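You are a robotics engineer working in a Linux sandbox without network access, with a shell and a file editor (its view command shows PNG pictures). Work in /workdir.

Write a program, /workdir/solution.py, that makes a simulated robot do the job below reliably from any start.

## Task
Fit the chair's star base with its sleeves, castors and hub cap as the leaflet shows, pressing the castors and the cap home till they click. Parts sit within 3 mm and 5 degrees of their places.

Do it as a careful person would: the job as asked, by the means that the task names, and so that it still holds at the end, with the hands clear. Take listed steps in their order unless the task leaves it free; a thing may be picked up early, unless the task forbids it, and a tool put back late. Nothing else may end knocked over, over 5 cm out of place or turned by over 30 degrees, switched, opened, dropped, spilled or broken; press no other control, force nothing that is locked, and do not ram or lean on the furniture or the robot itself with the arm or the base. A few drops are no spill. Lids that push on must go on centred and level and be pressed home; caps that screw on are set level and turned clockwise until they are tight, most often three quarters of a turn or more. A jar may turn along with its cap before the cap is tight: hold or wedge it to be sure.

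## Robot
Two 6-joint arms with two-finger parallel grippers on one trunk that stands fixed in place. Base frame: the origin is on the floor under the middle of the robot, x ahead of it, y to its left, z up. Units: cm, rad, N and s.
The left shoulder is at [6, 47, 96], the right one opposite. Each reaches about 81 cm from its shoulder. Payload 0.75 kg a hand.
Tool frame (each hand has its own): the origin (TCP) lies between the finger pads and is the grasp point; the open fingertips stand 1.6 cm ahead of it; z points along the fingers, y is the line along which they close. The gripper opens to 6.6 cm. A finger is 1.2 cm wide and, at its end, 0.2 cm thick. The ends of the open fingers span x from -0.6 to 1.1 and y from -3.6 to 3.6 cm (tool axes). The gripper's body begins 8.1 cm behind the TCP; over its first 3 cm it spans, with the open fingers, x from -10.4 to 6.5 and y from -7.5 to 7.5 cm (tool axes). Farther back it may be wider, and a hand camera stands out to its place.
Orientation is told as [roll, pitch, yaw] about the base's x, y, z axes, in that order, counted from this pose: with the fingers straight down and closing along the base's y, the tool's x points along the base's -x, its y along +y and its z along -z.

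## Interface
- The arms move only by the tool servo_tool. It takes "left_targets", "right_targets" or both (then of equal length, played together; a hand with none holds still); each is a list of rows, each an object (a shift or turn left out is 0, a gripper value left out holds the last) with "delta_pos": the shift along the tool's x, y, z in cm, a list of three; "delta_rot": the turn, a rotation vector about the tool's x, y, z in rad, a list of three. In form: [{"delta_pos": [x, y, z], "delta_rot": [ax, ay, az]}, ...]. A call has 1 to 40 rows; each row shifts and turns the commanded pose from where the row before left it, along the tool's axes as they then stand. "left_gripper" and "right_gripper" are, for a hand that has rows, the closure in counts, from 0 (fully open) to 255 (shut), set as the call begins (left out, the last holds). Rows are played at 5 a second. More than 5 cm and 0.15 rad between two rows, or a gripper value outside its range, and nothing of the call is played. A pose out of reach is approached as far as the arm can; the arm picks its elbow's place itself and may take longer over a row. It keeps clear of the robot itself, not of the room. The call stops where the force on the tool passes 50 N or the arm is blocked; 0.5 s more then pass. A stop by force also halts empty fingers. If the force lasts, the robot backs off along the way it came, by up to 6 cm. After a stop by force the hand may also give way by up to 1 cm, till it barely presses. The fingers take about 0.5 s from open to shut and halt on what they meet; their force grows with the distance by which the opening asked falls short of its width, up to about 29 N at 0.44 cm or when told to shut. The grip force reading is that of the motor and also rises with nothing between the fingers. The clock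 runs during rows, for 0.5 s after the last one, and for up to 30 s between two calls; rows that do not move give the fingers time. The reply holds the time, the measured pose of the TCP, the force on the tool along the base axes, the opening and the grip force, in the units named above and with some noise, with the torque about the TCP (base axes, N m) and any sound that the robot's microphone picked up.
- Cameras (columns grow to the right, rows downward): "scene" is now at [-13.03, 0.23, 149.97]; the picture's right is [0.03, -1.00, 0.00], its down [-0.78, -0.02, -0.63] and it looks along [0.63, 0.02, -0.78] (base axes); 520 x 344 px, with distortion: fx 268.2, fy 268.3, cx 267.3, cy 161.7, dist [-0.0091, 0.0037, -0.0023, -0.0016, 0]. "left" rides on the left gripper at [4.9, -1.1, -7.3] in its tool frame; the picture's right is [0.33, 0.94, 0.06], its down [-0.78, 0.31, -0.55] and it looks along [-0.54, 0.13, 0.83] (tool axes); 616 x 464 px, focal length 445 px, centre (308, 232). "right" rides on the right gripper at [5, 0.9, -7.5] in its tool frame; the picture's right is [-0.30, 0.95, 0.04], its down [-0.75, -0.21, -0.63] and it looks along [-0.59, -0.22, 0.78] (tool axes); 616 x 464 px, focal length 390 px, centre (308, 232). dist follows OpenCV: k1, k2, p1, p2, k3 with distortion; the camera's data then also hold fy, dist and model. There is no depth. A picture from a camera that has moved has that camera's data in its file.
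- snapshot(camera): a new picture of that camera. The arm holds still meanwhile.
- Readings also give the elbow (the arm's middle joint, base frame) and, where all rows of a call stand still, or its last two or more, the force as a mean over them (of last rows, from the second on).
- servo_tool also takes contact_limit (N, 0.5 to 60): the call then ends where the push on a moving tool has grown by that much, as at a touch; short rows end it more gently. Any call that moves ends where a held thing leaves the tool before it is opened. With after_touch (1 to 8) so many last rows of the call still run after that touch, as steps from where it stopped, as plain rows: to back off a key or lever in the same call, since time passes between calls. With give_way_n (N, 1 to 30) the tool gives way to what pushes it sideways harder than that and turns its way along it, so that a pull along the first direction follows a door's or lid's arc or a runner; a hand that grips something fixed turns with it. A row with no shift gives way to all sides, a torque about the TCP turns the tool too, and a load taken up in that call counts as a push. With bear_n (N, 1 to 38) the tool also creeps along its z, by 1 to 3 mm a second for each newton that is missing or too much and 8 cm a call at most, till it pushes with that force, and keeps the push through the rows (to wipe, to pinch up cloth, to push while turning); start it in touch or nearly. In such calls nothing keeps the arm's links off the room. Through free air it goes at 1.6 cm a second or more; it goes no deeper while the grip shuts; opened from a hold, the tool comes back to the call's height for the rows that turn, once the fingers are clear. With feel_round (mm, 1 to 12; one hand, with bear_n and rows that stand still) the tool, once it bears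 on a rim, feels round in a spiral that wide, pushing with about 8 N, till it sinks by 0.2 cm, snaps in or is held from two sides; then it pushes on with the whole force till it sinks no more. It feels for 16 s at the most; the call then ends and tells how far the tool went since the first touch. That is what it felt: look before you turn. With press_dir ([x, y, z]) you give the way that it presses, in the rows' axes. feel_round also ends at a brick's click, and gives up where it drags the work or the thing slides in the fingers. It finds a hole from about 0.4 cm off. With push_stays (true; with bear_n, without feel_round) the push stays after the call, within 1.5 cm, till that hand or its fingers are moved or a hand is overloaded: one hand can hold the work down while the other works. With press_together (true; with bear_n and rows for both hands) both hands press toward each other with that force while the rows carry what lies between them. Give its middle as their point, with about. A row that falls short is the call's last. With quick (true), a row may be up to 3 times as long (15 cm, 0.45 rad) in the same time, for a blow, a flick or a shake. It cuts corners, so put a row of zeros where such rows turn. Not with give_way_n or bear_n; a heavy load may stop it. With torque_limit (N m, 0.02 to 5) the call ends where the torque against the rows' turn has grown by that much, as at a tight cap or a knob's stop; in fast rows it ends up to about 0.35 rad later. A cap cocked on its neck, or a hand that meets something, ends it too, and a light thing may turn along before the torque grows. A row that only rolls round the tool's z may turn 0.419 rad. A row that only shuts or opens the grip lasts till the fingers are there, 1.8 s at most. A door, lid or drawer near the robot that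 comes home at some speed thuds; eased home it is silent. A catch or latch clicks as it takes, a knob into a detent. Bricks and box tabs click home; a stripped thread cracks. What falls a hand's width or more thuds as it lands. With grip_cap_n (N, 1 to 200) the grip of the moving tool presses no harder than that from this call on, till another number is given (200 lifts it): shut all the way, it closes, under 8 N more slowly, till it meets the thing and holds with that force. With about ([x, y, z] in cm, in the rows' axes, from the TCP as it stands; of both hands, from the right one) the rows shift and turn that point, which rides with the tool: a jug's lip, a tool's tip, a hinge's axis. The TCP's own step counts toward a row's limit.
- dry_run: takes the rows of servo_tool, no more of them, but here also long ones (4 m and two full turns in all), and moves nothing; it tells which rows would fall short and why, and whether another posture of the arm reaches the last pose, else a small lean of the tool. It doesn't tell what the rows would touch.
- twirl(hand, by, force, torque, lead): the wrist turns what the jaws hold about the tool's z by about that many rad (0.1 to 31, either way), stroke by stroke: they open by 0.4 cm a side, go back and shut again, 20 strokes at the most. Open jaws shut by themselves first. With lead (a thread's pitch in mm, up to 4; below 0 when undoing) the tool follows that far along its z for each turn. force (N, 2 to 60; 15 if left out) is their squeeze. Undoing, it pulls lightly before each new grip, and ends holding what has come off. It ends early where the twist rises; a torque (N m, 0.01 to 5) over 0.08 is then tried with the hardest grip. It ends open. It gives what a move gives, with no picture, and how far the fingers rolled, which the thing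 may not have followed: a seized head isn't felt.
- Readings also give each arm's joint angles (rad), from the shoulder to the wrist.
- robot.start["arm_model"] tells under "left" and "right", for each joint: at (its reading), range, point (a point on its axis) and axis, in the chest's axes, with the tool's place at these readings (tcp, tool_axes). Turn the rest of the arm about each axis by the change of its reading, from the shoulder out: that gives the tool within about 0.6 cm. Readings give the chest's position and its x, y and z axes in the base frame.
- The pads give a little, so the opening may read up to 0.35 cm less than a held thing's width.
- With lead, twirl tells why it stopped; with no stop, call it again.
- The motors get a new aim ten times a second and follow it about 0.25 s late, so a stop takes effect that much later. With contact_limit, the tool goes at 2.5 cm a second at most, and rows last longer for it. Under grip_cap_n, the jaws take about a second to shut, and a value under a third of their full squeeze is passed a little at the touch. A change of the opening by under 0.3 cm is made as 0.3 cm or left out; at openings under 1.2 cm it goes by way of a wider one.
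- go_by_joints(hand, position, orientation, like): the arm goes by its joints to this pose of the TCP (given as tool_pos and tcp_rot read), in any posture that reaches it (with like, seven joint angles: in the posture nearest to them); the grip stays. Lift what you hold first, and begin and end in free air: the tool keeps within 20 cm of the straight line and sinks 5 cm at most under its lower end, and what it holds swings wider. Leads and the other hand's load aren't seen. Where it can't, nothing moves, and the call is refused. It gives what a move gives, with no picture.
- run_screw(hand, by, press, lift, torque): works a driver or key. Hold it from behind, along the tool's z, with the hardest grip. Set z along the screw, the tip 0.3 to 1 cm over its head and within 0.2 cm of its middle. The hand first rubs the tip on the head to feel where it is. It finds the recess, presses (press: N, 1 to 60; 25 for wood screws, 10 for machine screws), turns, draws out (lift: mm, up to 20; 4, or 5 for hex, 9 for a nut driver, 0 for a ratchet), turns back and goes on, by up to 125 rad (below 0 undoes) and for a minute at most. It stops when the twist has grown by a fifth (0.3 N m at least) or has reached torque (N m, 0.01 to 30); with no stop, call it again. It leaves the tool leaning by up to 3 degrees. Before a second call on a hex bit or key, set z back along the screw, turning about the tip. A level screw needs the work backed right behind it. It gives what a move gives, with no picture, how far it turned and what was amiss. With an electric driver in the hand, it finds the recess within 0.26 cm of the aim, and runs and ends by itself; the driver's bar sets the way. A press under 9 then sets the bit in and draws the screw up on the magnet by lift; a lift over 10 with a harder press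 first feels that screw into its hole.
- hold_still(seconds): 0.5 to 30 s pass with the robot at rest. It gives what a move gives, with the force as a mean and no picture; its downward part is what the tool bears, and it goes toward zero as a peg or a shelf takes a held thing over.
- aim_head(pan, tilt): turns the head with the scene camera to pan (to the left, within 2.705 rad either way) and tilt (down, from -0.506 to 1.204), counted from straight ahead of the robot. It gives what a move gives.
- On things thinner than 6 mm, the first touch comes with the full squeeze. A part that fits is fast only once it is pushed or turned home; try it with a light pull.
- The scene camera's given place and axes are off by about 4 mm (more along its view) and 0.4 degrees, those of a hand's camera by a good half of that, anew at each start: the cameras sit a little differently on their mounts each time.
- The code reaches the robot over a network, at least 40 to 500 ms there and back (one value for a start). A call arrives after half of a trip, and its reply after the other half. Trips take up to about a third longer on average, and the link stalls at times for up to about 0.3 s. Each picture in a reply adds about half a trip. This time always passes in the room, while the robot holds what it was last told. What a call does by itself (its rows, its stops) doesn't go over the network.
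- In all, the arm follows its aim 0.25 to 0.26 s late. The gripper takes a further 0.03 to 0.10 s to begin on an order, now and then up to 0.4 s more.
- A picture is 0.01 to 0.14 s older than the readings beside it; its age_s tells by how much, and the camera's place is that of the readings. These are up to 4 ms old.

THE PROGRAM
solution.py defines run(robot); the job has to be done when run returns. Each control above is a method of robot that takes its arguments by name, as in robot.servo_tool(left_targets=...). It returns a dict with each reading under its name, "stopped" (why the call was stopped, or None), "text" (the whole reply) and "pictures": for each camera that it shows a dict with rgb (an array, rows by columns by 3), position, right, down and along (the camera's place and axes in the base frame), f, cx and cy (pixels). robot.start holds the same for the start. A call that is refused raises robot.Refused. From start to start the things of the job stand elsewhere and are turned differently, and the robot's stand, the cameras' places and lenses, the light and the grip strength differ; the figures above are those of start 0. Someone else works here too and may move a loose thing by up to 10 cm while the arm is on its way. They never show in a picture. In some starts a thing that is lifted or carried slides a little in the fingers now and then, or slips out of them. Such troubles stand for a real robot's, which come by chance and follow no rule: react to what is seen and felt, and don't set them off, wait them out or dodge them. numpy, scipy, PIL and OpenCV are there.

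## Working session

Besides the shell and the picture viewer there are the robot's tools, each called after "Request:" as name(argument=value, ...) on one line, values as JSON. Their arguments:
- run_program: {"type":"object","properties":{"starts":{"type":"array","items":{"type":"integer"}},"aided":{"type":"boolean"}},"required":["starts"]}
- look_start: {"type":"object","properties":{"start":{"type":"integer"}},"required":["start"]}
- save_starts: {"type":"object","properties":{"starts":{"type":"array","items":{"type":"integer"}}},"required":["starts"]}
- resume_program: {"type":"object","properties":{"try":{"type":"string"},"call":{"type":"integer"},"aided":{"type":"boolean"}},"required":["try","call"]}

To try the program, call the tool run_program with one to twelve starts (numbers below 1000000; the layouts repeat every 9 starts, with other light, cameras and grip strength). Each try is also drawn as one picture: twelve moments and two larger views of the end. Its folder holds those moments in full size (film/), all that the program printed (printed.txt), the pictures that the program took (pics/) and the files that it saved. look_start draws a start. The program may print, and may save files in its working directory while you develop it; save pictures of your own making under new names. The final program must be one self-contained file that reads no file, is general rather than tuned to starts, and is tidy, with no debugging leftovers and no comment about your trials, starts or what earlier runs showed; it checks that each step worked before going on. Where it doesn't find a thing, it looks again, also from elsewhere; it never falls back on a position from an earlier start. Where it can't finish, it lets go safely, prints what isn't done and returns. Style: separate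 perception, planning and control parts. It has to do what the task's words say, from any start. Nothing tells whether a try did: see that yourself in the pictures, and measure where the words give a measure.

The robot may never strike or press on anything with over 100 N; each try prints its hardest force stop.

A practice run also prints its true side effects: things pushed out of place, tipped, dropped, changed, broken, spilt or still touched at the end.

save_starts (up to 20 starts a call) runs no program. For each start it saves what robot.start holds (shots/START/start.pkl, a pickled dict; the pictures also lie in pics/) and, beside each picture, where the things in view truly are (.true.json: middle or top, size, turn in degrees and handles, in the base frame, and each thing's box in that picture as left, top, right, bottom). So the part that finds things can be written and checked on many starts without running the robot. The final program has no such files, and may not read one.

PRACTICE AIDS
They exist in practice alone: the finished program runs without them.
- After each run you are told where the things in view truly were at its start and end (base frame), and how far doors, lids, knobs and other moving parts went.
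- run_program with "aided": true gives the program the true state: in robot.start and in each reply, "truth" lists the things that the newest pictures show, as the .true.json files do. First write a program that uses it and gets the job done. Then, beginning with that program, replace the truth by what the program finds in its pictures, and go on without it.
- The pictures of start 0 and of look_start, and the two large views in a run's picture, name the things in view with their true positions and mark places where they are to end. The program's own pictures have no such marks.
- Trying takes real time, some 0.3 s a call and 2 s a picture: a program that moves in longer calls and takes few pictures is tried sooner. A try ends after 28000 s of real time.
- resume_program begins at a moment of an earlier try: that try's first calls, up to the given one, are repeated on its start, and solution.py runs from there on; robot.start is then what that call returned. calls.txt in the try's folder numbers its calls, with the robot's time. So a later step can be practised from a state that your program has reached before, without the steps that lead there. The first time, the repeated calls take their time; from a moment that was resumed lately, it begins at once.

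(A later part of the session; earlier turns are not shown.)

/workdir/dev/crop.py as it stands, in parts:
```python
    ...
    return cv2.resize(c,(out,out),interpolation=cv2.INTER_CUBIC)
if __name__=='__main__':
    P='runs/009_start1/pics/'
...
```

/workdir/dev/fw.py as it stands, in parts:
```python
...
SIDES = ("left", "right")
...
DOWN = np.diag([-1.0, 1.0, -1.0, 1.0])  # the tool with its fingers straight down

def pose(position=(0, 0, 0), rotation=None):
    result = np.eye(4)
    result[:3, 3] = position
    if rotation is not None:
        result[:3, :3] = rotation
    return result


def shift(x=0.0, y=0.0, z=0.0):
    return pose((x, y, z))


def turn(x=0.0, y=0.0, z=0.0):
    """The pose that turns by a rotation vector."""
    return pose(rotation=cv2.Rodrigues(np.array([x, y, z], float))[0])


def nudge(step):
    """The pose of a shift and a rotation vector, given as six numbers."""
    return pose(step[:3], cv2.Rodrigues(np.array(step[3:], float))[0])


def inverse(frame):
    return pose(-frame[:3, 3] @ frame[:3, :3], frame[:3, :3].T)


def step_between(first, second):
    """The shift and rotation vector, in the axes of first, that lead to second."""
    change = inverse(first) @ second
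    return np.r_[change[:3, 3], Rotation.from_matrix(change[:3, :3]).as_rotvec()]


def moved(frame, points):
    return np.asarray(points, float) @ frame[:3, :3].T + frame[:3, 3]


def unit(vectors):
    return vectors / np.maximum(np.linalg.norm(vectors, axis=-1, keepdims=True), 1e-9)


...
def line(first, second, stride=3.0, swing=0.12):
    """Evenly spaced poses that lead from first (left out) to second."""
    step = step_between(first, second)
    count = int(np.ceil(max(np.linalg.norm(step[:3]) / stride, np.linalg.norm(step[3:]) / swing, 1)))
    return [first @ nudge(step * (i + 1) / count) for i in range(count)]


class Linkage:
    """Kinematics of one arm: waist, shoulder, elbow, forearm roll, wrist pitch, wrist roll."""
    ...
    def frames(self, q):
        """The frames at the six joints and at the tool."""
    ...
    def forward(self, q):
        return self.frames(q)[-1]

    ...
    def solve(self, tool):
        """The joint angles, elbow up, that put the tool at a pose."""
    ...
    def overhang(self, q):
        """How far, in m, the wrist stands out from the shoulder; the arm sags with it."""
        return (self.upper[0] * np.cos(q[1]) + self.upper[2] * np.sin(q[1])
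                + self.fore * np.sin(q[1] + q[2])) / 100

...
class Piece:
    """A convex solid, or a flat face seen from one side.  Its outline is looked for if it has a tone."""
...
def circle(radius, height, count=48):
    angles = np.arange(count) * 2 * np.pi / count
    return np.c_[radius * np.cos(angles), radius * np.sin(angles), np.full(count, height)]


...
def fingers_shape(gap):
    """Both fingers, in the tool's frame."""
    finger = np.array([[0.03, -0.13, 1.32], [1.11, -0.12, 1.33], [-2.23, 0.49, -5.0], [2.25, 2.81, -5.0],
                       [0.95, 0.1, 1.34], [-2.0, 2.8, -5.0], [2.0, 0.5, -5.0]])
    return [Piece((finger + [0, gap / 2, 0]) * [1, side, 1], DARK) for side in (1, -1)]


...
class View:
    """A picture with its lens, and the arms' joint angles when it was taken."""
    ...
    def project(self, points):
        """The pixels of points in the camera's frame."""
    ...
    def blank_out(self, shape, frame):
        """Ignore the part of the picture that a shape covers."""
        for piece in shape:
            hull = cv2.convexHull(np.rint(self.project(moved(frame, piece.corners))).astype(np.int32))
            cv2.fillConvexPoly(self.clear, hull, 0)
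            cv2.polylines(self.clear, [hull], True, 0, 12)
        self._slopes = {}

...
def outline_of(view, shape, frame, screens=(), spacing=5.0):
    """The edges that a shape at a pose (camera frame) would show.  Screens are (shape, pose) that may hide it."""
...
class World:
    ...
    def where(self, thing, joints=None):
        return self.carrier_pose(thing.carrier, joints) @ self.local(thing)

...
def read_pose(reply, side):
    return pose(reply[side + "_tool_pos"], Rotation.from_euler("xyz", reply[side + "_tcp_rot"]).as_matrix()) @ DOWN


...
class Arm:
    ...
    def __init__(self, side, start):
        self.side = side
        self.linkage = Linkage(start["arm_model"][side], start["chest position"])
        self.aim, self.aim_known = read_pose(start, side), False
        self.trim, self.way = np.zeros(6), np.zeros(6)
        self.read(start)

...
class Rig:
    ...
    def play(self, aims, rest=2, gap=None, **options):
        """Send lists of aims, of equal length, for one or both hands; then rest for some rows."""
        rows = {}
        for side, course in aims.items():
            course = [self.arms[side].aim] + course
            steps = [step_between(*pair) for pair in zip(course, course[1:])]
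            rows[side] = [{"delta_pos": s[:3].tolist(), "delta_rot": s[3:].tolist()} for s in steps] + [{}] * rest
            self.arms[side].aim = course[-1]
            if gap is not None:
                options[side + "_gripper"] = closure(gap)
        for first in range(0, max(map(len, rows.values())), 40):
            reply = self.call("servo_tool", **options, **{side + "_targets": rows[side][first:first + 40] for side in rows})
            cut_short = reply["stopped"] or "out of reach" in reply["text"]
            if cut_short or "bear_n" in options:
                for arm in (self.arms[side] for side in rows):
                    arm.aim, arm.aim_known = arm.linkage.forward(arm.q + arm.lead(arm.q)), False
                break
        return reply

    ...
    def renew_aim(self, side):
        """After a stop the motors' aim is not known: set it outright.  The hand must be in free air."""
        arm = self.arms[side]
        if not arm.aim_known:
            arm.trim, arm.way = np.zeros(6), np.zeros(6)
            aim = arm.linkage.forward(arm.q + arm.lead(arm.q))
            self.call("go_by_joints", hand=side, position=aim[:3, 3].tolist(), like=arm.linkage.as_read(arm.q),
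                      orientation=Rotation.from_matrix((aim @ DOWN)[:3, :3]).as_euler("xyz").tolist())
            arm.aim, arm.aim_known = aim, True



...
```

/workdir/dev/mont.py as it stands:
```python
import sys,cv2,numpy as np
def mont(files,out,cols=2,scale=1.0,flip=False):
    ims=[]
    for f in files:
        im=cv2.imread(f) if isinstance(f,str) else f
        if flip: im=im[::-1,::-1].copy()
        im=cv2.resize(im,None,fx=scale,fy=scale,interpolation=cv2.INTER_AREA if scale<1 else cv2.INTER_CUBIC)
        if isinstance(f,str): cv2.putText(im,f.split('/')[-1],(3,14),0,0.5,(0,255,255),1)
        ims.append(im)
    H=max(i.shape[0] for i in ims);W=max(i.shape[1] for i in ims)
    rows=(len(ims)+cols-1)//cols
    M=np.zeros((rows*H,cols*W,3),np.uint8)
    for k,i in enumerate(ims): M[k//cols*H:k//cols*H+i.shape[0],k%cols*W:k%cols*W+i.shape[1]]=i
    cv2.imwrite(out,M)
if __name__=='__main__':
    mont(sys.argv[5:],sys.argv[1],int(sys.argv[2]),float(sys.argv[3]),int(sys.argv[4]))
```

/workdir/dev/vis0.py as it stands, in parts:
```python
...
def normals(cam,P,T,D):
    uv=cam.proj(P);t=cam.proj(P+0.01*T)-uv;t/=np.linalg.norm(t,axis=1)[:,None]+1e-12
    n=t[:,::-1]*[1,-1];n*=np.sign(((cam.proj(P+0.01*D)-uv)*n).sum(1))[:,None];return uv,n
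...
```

View /workdir/tmp/m1.png

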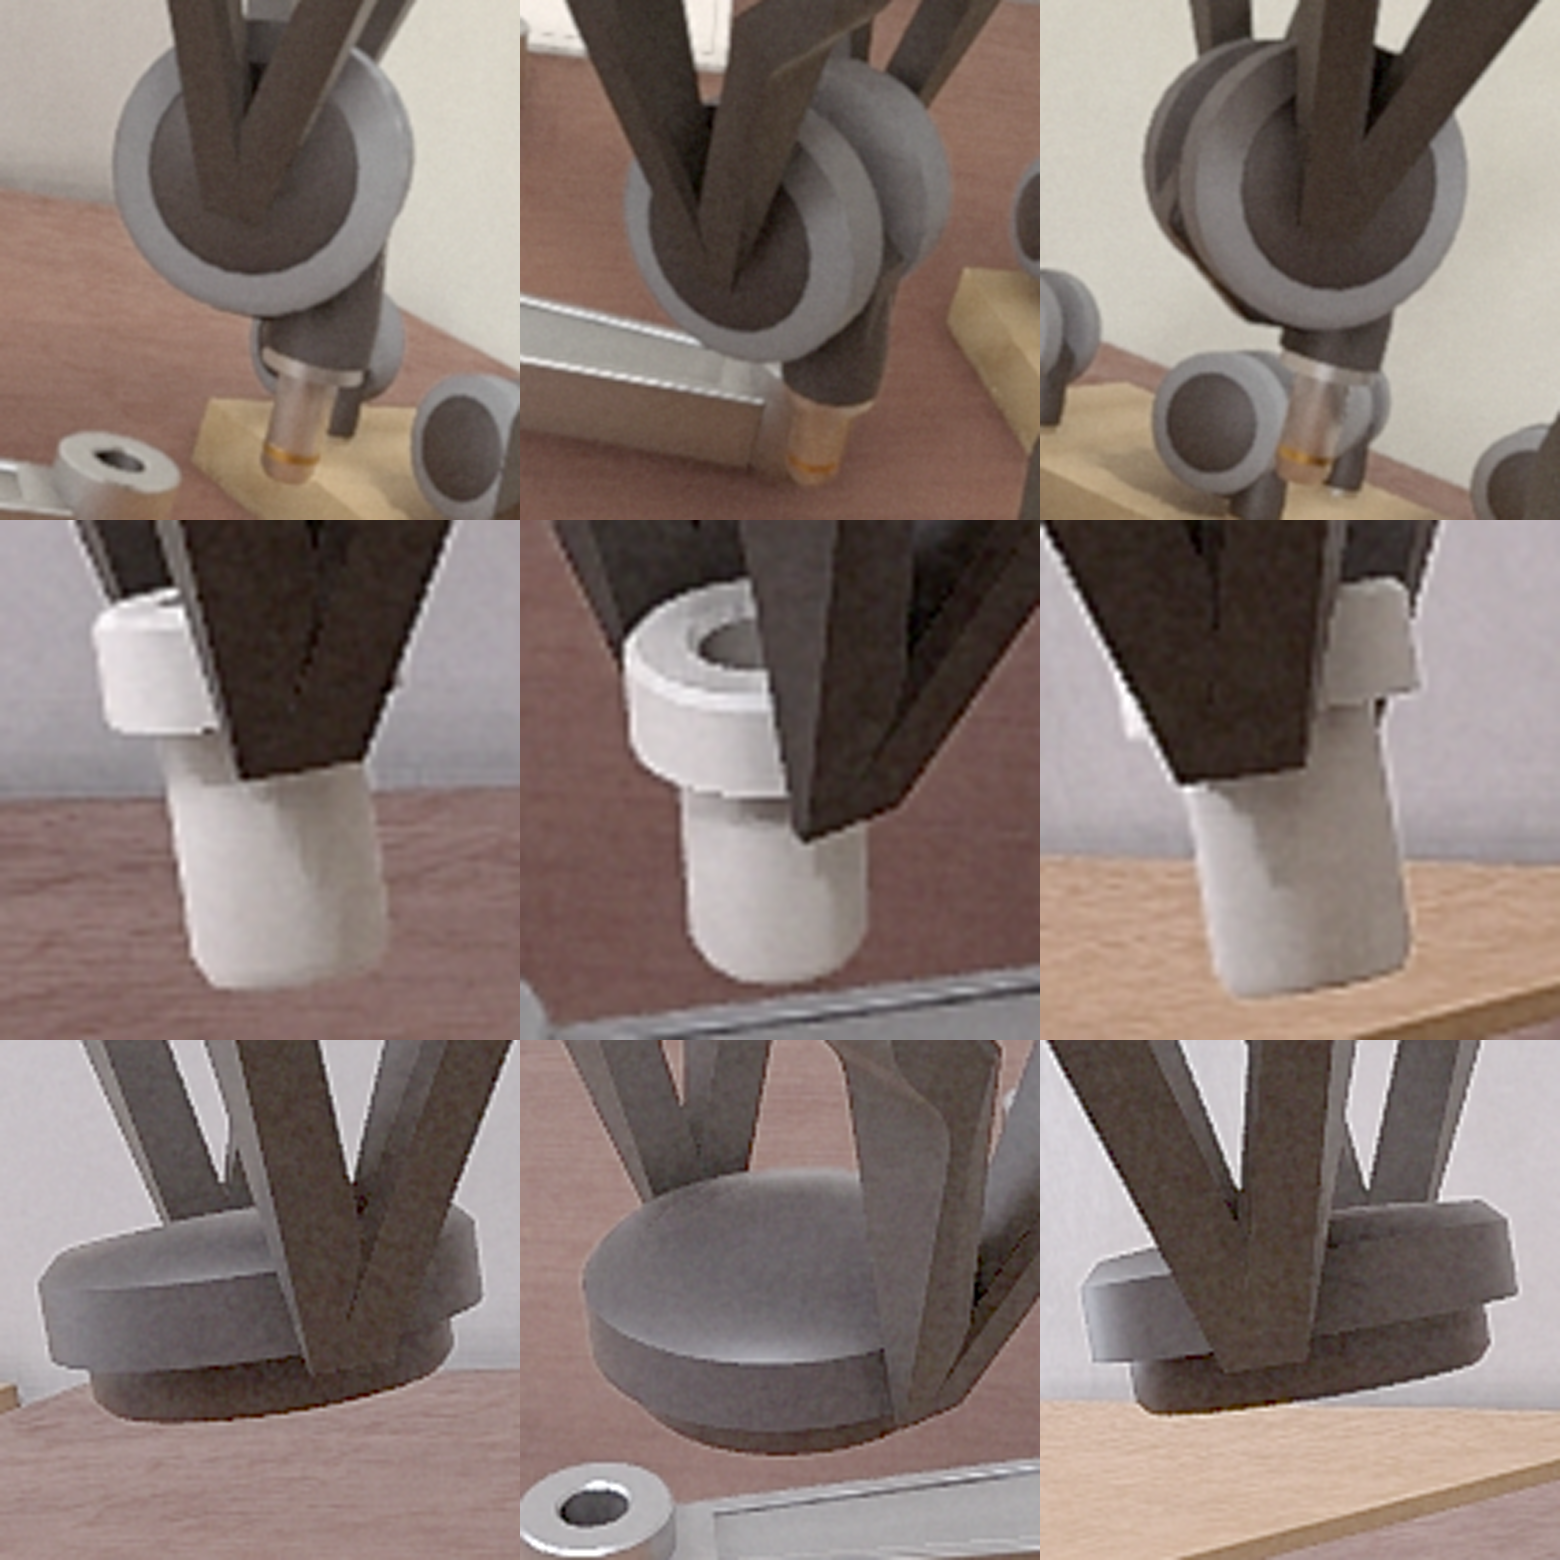

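```bash
cd /workdir; cat > dev/ld.py <<'E'
import sys,pickle,glob,json,os,cv2,numpy as np
from PIL import Image
def load_run(run):
    """log with rgb restored"""
    log,sees=pickle.load(open(run+'/log.pkl','rb'))
    files=sorted(glob.glob(run+'/pics/*.png'),key=lambda f:int(os.path.basename(f).split('_')[0]))
    files=[f for f in files if not os.path.basename(f).startswith('000')]
    k=0; fmap={}
    for i,(n,a,r) in enumerate(log):
        if i==0: continue
        for c,p in r.get('pictures',{}).items():
            while k<len(files) and not files[k].endswith(c+'.png'): k+=1
            if k<len(files): fmap[i,c]=files[k]
            k+=1
    return log,sees,fmap
def pic(log,fmap,i,c):
    p=dict(log[i][2]['pictures'][c]); p['rgb']=np.array(Image.open(fmap[i,c]).convert('RGB')); return p
E
cat > dev/fit1.py <<'E'
import sys; sys.path.insert(0,'dev')
from fw import *
from ld import *
from mont import mont
from scipy.optimize import least_squares
run='runs/009_start1'; log,sees,fmap=load_run(run); data=pickle.load(open(run+'/data.pkl','rb'))
def ring(prof): return np.vstack([circle(*r) for r in prof])
def sleeve(rf,hf,rb,hb,ri,ct,cb,di):
    return [(ring([(rf,0),(rf,hf-ct),(rf-ct,hf)]),None),(ring([(rb-cb*.7,-hb),(rb,-hb+cb),(rb,0.1)]),None),(circle(ri,hf-di),[0,0,1])]
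def cap(r,h,r1,h1,h2,rp,hp,cp):
    return [(ring([(r,0),(r,h),(r1,h1),(1.2,h2)]),None),(ring([(rp-cp,-hp),(rp,-hp+cp),(rp,0.1)]),None),(circle(r,h),[0,0,1])]
def castor(ox,oz,r,yi,ci,ri,yo,co,ro,rh,yh,rb,hb,rs,hs,hc):
    out=[]
    for s in (1,-1):
        F=shift(ox,0,oz)@turn(s*np.pi/2)
        out+=[(moved(F,ring([(ri,yi),(r,yi+ci),(r,yo-co),(ro,yo)])),None),(moved(F,circle(rh,yh)),F[:3,2])]
    return out+[(ring([(rb,hc),(rb,hb)]),None),(ring([(rs*.6,-hs),(rs,-hs+.25),(rs,0.3)]),None)]
name=sys.argv[1]
fn,d0,sd,tn,top={'sleeve':(sleeve,[1.14,.95,.73,2.05,.55,.1,.15,0.0],[.1,.1,.1,.1,.1,.03,.03,.001],'castor sleeve',.55),
 'cap':(cap,[2.83,1.0,2.55,1.25,1.38,2.33,.8,.15],[.1,.1,.1,.1,.05,.1,.1,.03],'hub cap',-.3),
 'castor':(castor,[1.55,3.8,2.3,.72,.25,2.05,2.2,.3,2.0,1.6,2.26,.95,3.0,.5,2.0,0.15],[.3,.3,.1,.1,.1,.1,.1,.1,.1,.1,.1,.1,.01,.1,.2,.02],'twin castor',-2.0)}[name]
d0=np.array(d0); sd=np.array(sd)
D=[x for x in data if x['tag'].startswith(tn)]; k=D[0]['size']; 
c=np.array([t for t in D[0]['truth'] if t['name']==tn][0]['centre'])
P0=pose(c+[-1.3*(name=='castor'),0,top*k])
side=D[0]['cam']; H0=inverse(D[5]['tools'][side])@P0
mount=inverse(D[0]['tools'][side])@D[0]['camera']
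views=[]
for x in D:
    v=View(x['cam'],pic(log,fmap,x['call'],x['cam']),None)
    if not(x['cam']==side and 'held' in x['tag']): v.blank_out(fingers_shape(x['gaps'][x['cam']]),inverse(x['camera'])@x['tools'][x['cam']])
    views.append(v)
n=len(D); nd=len(d0)
x=np.r_[d0,np.zeros(12+6*n+6)]
psd=np.r_[sd,[.5,.5,.5,.03,.08 if name=='castor' else .01,.1],[.5,.5,.5,.1,.1,.1],np.tile([.04,.04,.04,.004,.004,.004],n),[.1,.1,.1,.01,.01,.01]]
x0=x.copy()
def frame(x,i):
    d=D[i]
    W=P0@nudge(x[nd:nd+6]) if 'rest' in d['tag'] else d['tools'][side]@H0@nudge(x[nd+6:nd+12])
    if d['cam']!=side: W=W@nudge(x[-6:])
    F=inverse(d['camera'])@W@nudge(x[nd+12+6*i:nd+18+6*i]); F[:3,3]/=k
    return F
def sdist(poly,pts):
    h=poly[cv2.convexHull(poly.astype(np.float32),returnPoints=False)[:,0]]; s=np.roll(h,-1,0)-h; nn=unit(s[:,::-1]*[1,-1]); nn*=np.sign(((h-h.mean(0))*nn).sum(1))[:,None]
    return (pts@nn.T-(h*nn).sum(1)).max(1)
def outl(x,i):
    sh=[Piece(c,0,None if f is None else np.array(f,float)) for c,f in fn(*x[:nd])]; F=frame(x,i); d=D[i]
    scr=[]
    if d['cam']!=side:
        T=inverse(d['camera'])@d['tools'][side]; T[:3,3]/=k; scr=[(fingers_shape(d['gaps'][side]/k+0.35),T)]
    res=[]
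    for j,p in enumerate(sh):
        for q in sh: q.tone=0 if q is p else None
        res.append(outline_of(views[i],sh,F,scr,3.0))
    return res
for it,reach in enumerate((14,10,8,6,4,3,2,2)):
    T=[]
    for i,v in enumerate(views):
        for j,o in enumerate(outl(x,i)):
            if not len(o.points): continue
            rr=reach*(1.6 if frame(x,i)[2,3]<14 and reach>3 else 1)
            off=np.arange(-rr-1,rr+1.01,.25); sp=o.pixels[:,None]+off[:,None]*o.normals[:,None]
            pr=np.stack([map_coordinates(v.rgb[...,c],[sp[...,1],sp[...,0]],order=1,mode='nearest') for c in range(3)],-1)
            g=np.linalg.norm(pr[:,4:]-pr[:,:-4],axis=-1); off=off[2:-2]
            pk=np.where((g[:,1:-1]>=g[:,:-2])&(g[:,1:-1]>=g[:,2:]),g[:,1:-1],0); off=off[1:-1]
            b=(np.sqrt(pk)*np.exp(-.5*(off/rr)**2)).argmax(1); st=pk[np.arange(len(b)),b]; ok=st>3
            T.append((i,j,(o.pixels+off[b,None]*o.normals)[ok]))
    def res(x):
        sh=fn(*x[:nd]); Fs=[frame(x,i) for i in range(n)]
        r=np.concatenate([sdist(views[i].project(moved(Fs[i],sh[j][0])),p) for i,j,p in T if len(p)])
        s=reach/4
        r=np.sign(r)*np.sqrt(np.log1p((r/s)**2))*0.7
        return np.r_[r,(x-x0)/psd]
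    x=least_squares(res,x,x_scale=psd,max_nfev=6).x
    print(it,np.round(x[:nd],3).tolist())
print(fn.__code__.co_varnames[:nd]); 
W=P0@nudge(x[nd:nd+6]); print('rest',W[:3,3],np.degrees(x[nd+3:nd+6]),'truth',c,'k',k); Hh=H0@nudge(x[nd+6:nd+12]); print('held',Hh[:3,3],np.degrees(step_between(DOWN,Hh)[3:]),'other',x[-6:])
ims=[]
for i,v in enumerate(views):
    px=np.vstack([o.pixels for o in outl(x,i)]); m=(px.min(0)+px.max(0))/2; h=np.ptp(px,axis=0).max()*.6; s=200/h
    M=np.array([[-s,0,200+s*m[0]],[0,-s,200+s*m[1]]]); im=cv2.warpAffine(cv2.imread(fmap[D[i]['call'],D[i]['cam']]),M,(400,400),flags=cv2.INTER_CUBIC); im=(255*(im/255.)**.7).astype(np.uint8)
    for p in px@M[:,:2].T+M[:,2]: cv2.circle(im,tuple(np.rint(p).astype(int).tolist()),1,(0,255,0),-1)
    ims.append(im)
mont(ims,f'tmp/fit_{name}.png',4)
E
(python3 dev/fit1.py sleeve > tmp/o1.txt 2>&1; python3 dev/fit1.py cap > tmp/o2.txt 2>&1) & python3 dev/fit1.py castor; wait; cat tmp/o1.txt tmp/o2.txt
```

```text
0 [1.387, 3.586, 2.403, 0.813, 0.107, 2.225, 2.107, 0.237, 2.288, 1.76, 2.275, 1.008, 3.001, 0.51, 2.253, 0.151]
1 [1.357, 3.504, 2.431, 0.875, 0.057, 2.364, 2.167, 0.169, 2.175, 1.743, 2.243, 1.027, 3.001, 0.525, 2.255, 0.153]
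2 [1.339, 3.502, 2.435, 0.888, 0.048, 2.391, 2.181, 0.172, 2.143, 1.743, 2.229, 1.025, 3.001, 0.526, 2.287, 0.153]
3 [1.339, 3.492, 2.437, 0.893, 0.042, 2.399, 2.184, 0.173, 2.144, 1.741, 2.22, 1.027, 3.001, 0.538, 2.294, 0.151]
4 [1.352, 3.485, 2.438, 0.9, 0.036, 2.406, 2.187, 0.175, 2.141, 1.742, 2.216, 1.021, 3.001, 0.539, 2.295, 0.15]
5 [1.37, 3.479, 2.44, 0.906, 0.031, 2.415, 2.189, 0.176, 2.139, 1.743, 2.218, 1.017, 3.001, 0.541, 2.3, 0.151]
6 [1.376, 3.47, 2.443, 0.913, 0.025, 2.421, 2.195, 0.181, 2.133, 1.744, 2.219, 1.017, 3.002, 0.541, 2.309, 0.148]
7 [1.378, 3.468, 2.443, 0.916, 0.019, 2.426, 2.198, 0.184, 2.127, 1.746, 2.217, 1.014, 3.002, 0.541, 2.315, 0.147]
('ox', 'oz', 'r', 'yi', 'ci', 'ri', 'yo', 'co', 'ro', 'rh', 'yh', 'rb', 'hb', 'rs', 'hs', 'hc')
rest [ 33.27 -36.22  76.53] [-0.07  7.27  0.12] truth [ 35.  -36.2  78.2] k 1.0315270387740076
held [ 2.32 -0.05  4.2 ] [-0.05  7.34 -0.05] other [ 0.12 -0.03 -0.09  0.   -0.02 -0.  ]
0 [1.15, 0.935, 0.799, 2.061, 0.56, 0.043, 0.147, 0.0]
1 [1.156, 0.867, 0.802, 2.091, 0.558, 0.026, 0.149, 0.0]
2 [1.156, 0.847, 0.803, 2.089, 0.558, 0.018, 0.144, 0.0]
3 [1.161, 0.818, 0.8, 2.117, 0.555, 0.021, 0.142, 0.0]
4 [1.166, 0.802, 0.8, 2.134, 0.553, 0.024, 0.143, 0.0]
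5 [1.172, 0.786, 0.799, 2.146, 0.552, 0.026, 0.143, 0.0]
6 [1.173, 0.782, 0.8, 2.151, 0.552, 0.026, 0.147, 0.0]
7 [1.174, 0.78, 0.8, 2.15, 0.553, 0.025, 0.146, 0.0]
('rf', 'hf', 'rb', 'hb', 'ri', 'ct', 'cb', 'di')
rest [30.25 37.31 76.88] [-0.06 -0.56 -1.81] truth [30.2 37.1 76.3] k 1.0315270387740076
held [0.33 0.07 1.26] [ 0.07 -1.11  2.59] other [ 0.16  0.01 -0.1  -0.    0.01  0.  ]
0 [2.835, 0.798, 2.484, 1.159, 1.364, 2.401, 0.784, 0.142]
1 [2.828, 0.911, 2.527, 1.213, 1.376, 2.401, 0.772, 0.138]
2 [2.823, 0.961, 2.549, 1.238, 1.393, 2.39, 0.76, 0.14]
3 [2.82, 0.969, 2.547, 1.245, 1.401, 2.376, 0.767, 0.141]
4 [2.818, 0.971, 2.543, 1.25, 1.407, 2.369, 0.772, 0.14]
5 [2.818, 0.97, 2.538, 1.254, 1.417, 2.367, 0.773, 0.142]
6 [2.817, 0.968, 2.539, 1.25, 1.415, 2.368, 0.773, 0.142]
7 [2.817, 0.97, 2.547, 1.245, 1.418, 2.368, 0.773, 0.143]
('r', 'h', 'r1', 'h1', 'h2', 'rp', 'hp', 'cp')
rest [38.39 51.59 74.21] [-0.22  0.18 -0.15] truth [38.4 51.4 74.6] k 1.0315270387740076
held [0.6  0.07 1.41] [-0.08  0.24 -2.56] other [ 0.17  0.   -0.12 -0.   -0.01 -0.  ]
```

View /workdir/tmp/fit_castor.png

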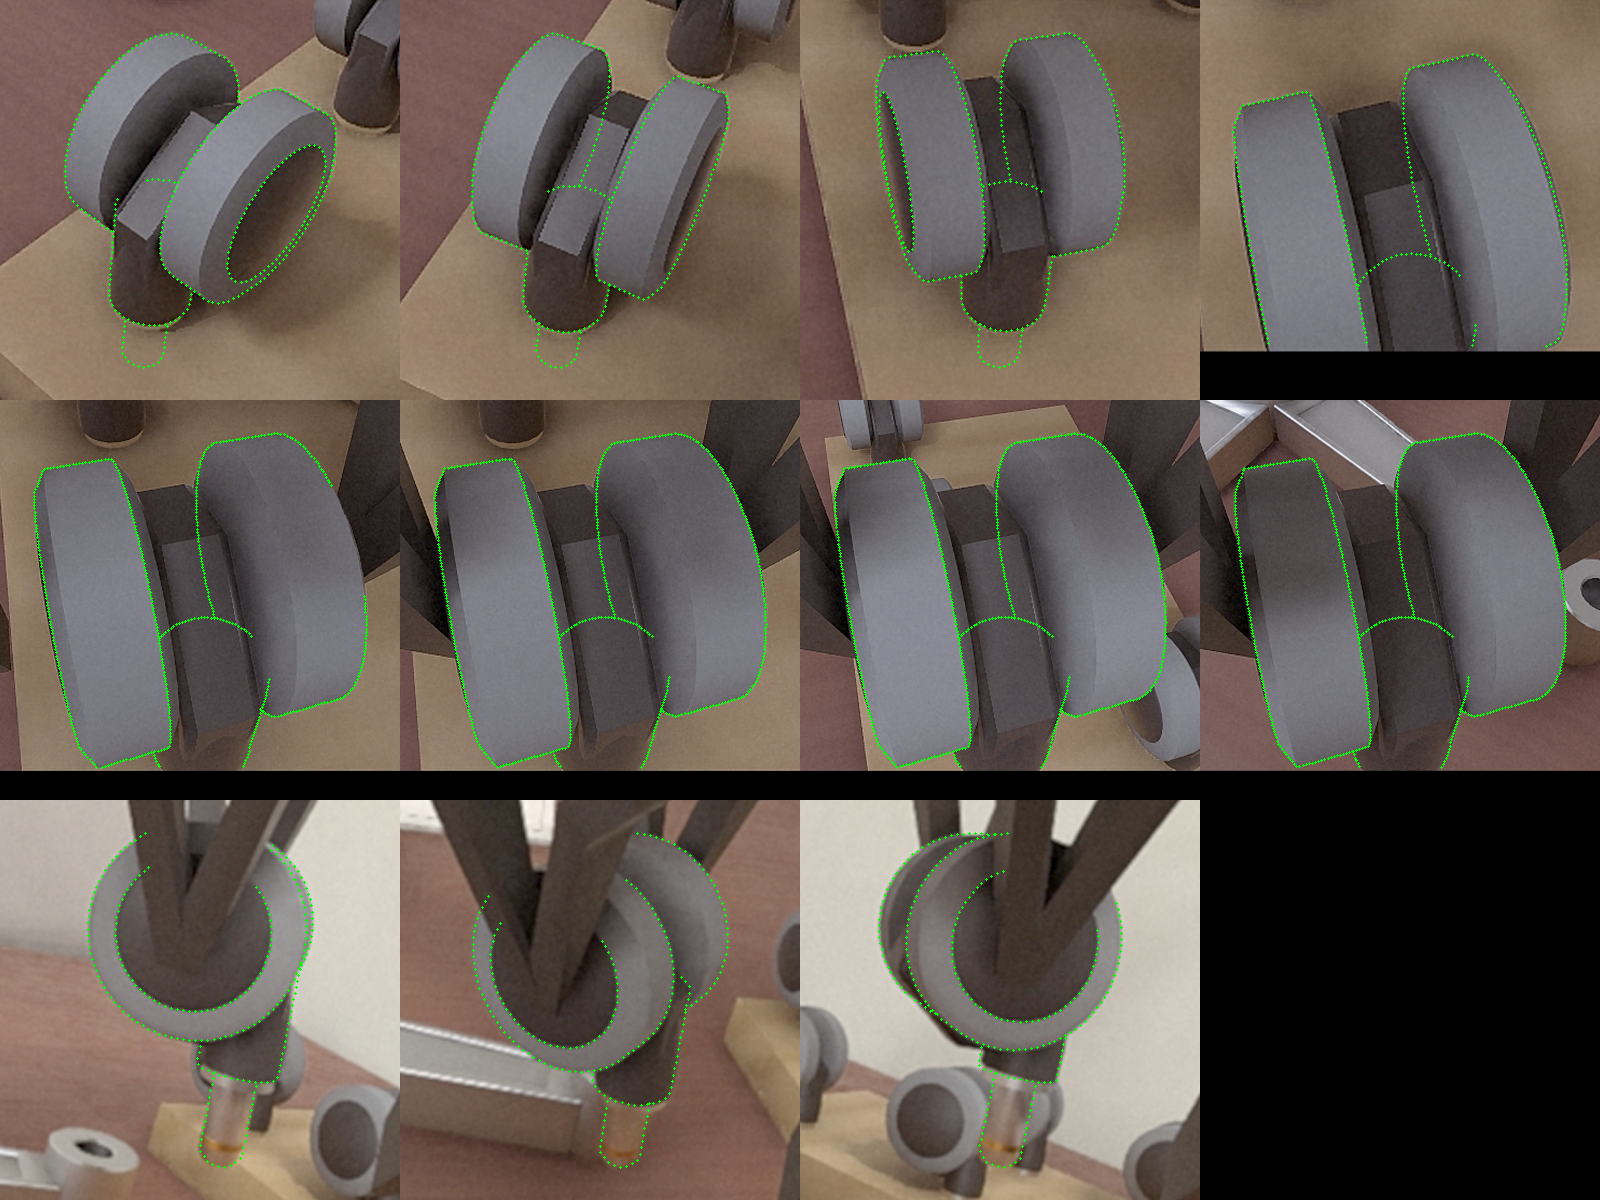

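View /workdir/tmp/fit_sleeve.png

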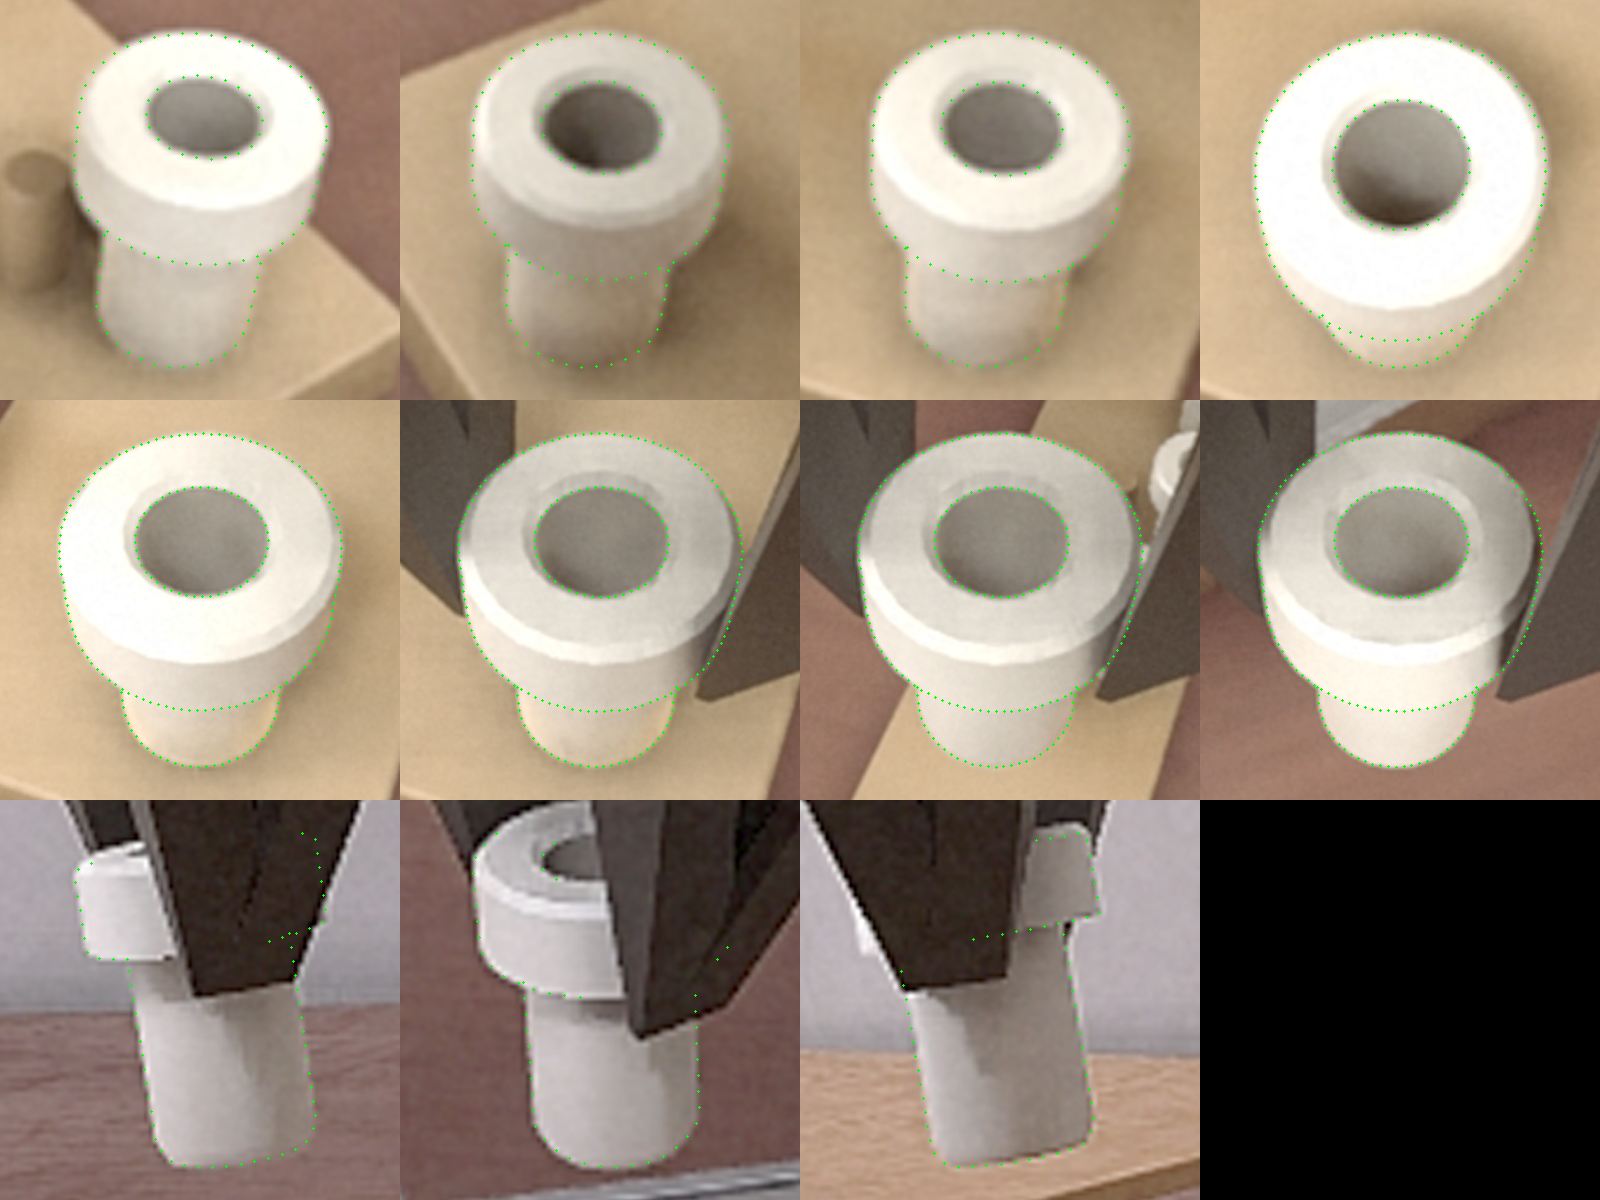

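View /workdir/tmp/fit_cap.png

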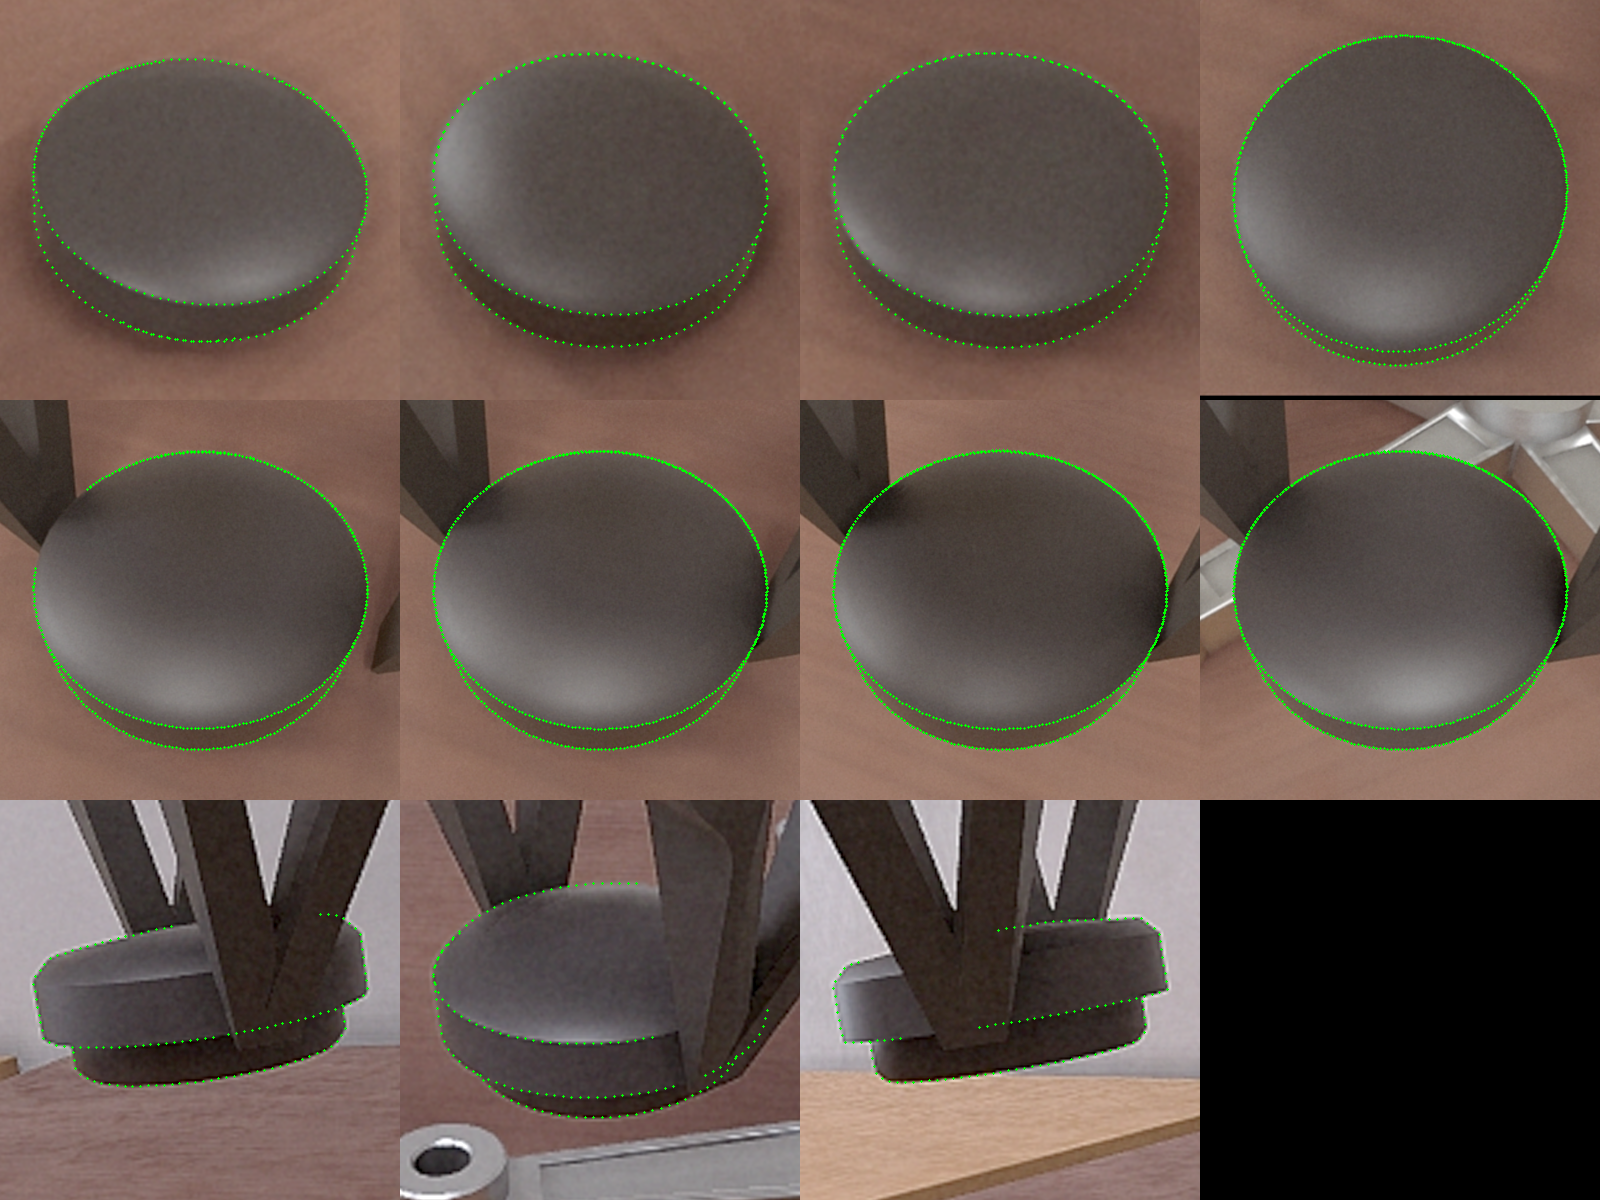

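```bash
cd /workdir; sed -e "s/x0=x.copy()/x[nd+4]=np.radians(4); psd[nd+4]=1e-4; x0=x.copy()/" -e "s/\[1.55,3.8,2.3,.72,.25,2.05,2.2,.3,2.0,1.6,2.26,.95,3.0,.5,2.0,0.15\]/[1.55,3.4,2.44,.9,.02,2.42,2.2,.18,2.13,1.75,2.22,1.0,2.2,.54,2.3,0.15]/" -e "s/'twin castor',-2.0/'twin castor',-1.65/" -e "s/-1.3\*(name/-1.7*(name/" -e "s/(14,10,8,6,4,3,2,2)/(10,6,4,3,2,2)/" dev/fit1.py > dev/fit1b.py; cat >> dev/fit1b.py <<'E'
pickle.dump([(frame(x,i),views[i].focal,views[i].centre,fmap[D[i]['call'],D[i]['cam']]) for i in range(n)],open('tmp/castor_frames.pkl','wb'))
# side elevation: rectify the plane y=+-0.5
ims=[]
for i,y in ((0,-.5),(1,-.5),(0,.5),(1,.5),(2,.5),(4,.5),(2,-.5),(4,-.5),(10,.5)):
    X,Z=np.meshgrid(np.arange(-2,4.5,.0125),np.arange(6.2,-.3,-.0125)); p=views[i].project(moved(frame(x,i),np.stack([X,0*X+y,Z],-1))).astype(np.float32)
    im=cv2.remap(cv2.imread(fmap[D[i]['call'],D[i]['cam']]),p[...,0],p[...,1],cv2.INTER_CUBIC); im=(255*(im/255.)**.6).astype(np.uint8)
    for gx in range(-2,5):
        for gz in range(0,7): cv2.circle(im,(int((gx+2)*80),int((6.2-gz)*80)),2,(0,255,255) if gx else (0,0,255),-1)
    ims.append(im)
mont(ims,'tmp/m1.png',3)
E
python3 dev/fit1b.py castor
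cat > dev/fr.py <<'E'
import sys; sys.path.insert(0,'dev')
from fw import *
def table(run):
    log=pickle.load(open(run+'/log.pkl','rb')); log=log[0] if isinstance(log,tuple) else log
    st=log[0][2]; L={s:Linkage(st['arm_model'][s],st['chest position']) for s in SIDES}; aim={s:None for s in SIDES}; qp={s:L[s].solve(read_pose(st,s)) for s in SIDES}; out=[]
    for n,a,r in log[1:]:
        if n=='go_by_joints': aim[a['hand']]=pose(a['position'],Rotation.from_euler('xyz',a['orientation']).as_matrix())@DOWN
        if n=='servo_tool':
            for s in SIDES:
                if s+'_targets' in a and aim[s] is not None:
                    for row in a[s+'_targets']: aim[s]=aim[s]@nudge(np.r_[row.get('delta_pos',[0,0,0]),row.get('delta_rot',[0,0,0])])
                    if r['stopped'] or 'out of reach' in r['text'] or 'bear_n' in a: aim[s]=None; continue
                    q=L[s].solve(read_pose(r,s)); T=L[s].forward(q); fr=L[s].frames(q)
                    out.append(np.r_[s=='left',q,q-qp[s],L[s].solve(aim[s])-q,L[s].overhang(q)])
        if 't' in r: qp={s:L[s].solve(read_pose(r,s)) for s in SIDES}
    return np.array(out)
if __name__=='__main__':
    A=table(sys.argv[1]); im=np.full((900,1500,3),255,np.uint8)
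    for j in range(6):
        ox,oy=j%3*500,j//3*450; sc=[25,4,10,25,20,25][j]
        cv2.line(im,(ox,oy+225),(ox+480,oy+225),(0,0,0)); cv2.putText(im,f'j{j} grid 5mrad',(ox+5,oy+15),0,.5,(0,0,0))
        for g in range(-50,51,5):
            if abs(g*sc)<220: cv2.line(im,(ox,oy+225-g*sc),(ox+480,oy+225-g*sc),(200,200,200))
        for a in A:
            d=a[7+j]
            if abs(d)<.0007: continue
            cv2.circle(im,(int(ox+a[19]*800),int(oy+225-np.clip(a[13+j]*1000*sc,-220,220))),4 if abs(d)>.01 else 2,(0,0,255) if d>0 else (255,0,0),-1 if a[0] else 1)
    cv2.imwrite('tmp/m2.png',im)
E
python3 dev/fr.py runs/009_start1
```

```text
0 [1.493, 3.449, 2.438, 0.892, 0.056, 2.403, 2.192, 0.169, 2.075, 1.752, 2.228, 1.001, 2.2, 0.535, 2.313, 0.149]
1 [1.479, 3.432, 2.439, 0.894, 0.041, 2.403, 2.19, 0.166, 2.086, 1.745, 2.218, 1.009, 2.201, 0.541, 2.324, 0.147]
2 [1.481, 3.417, 2.439, 0.895, 0.04, 2.403, 2.186, 0.164, 2.103, 1.742, 2.215, 1.01, 2.202, 0.549, 2.325, 0.141]
3 [1.487, 3.407, 2.44, 0.896, 0.042, 2.404, 2.184, 0.16, 2.112, 1.743, 2.216, 1.01, 2.203, 0.548, 2.337, 0.137]
4 [1.501, 3.396, 2.441, 0.902, 0.037, 2.407, 2.187, 0.165, 2.117, 1.743, 2.218, 1.007, 2.204, 0.552, 2.346, 0.133]
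5 [1.501, 3.395, 2.442, 0.903, 0.035, 2.409, 2.187, 0.165, 2.117, 1.743, 2.218, 1.009, 2.205, 0.554, 2.351, 0.131]
('ox', 'oz', 'r', 'yi', 'ci', 'ri', 'yo', 'co', 'ro', 'rh', 'yh', 'rb', 'hb', 'rs', 'hs', 'hc')
rest [ 33.34 -36.23  76.51] [-0.36  4.   -0.11] truth [ 35.  -36.2  78.2] k 1.0315270387740076
held [ 2.32 -0.04  4.17] [-0.1   5.39 -0.07] other [ 0.1  -0.04 -0.1   0.   -0.01  0.  ]
```

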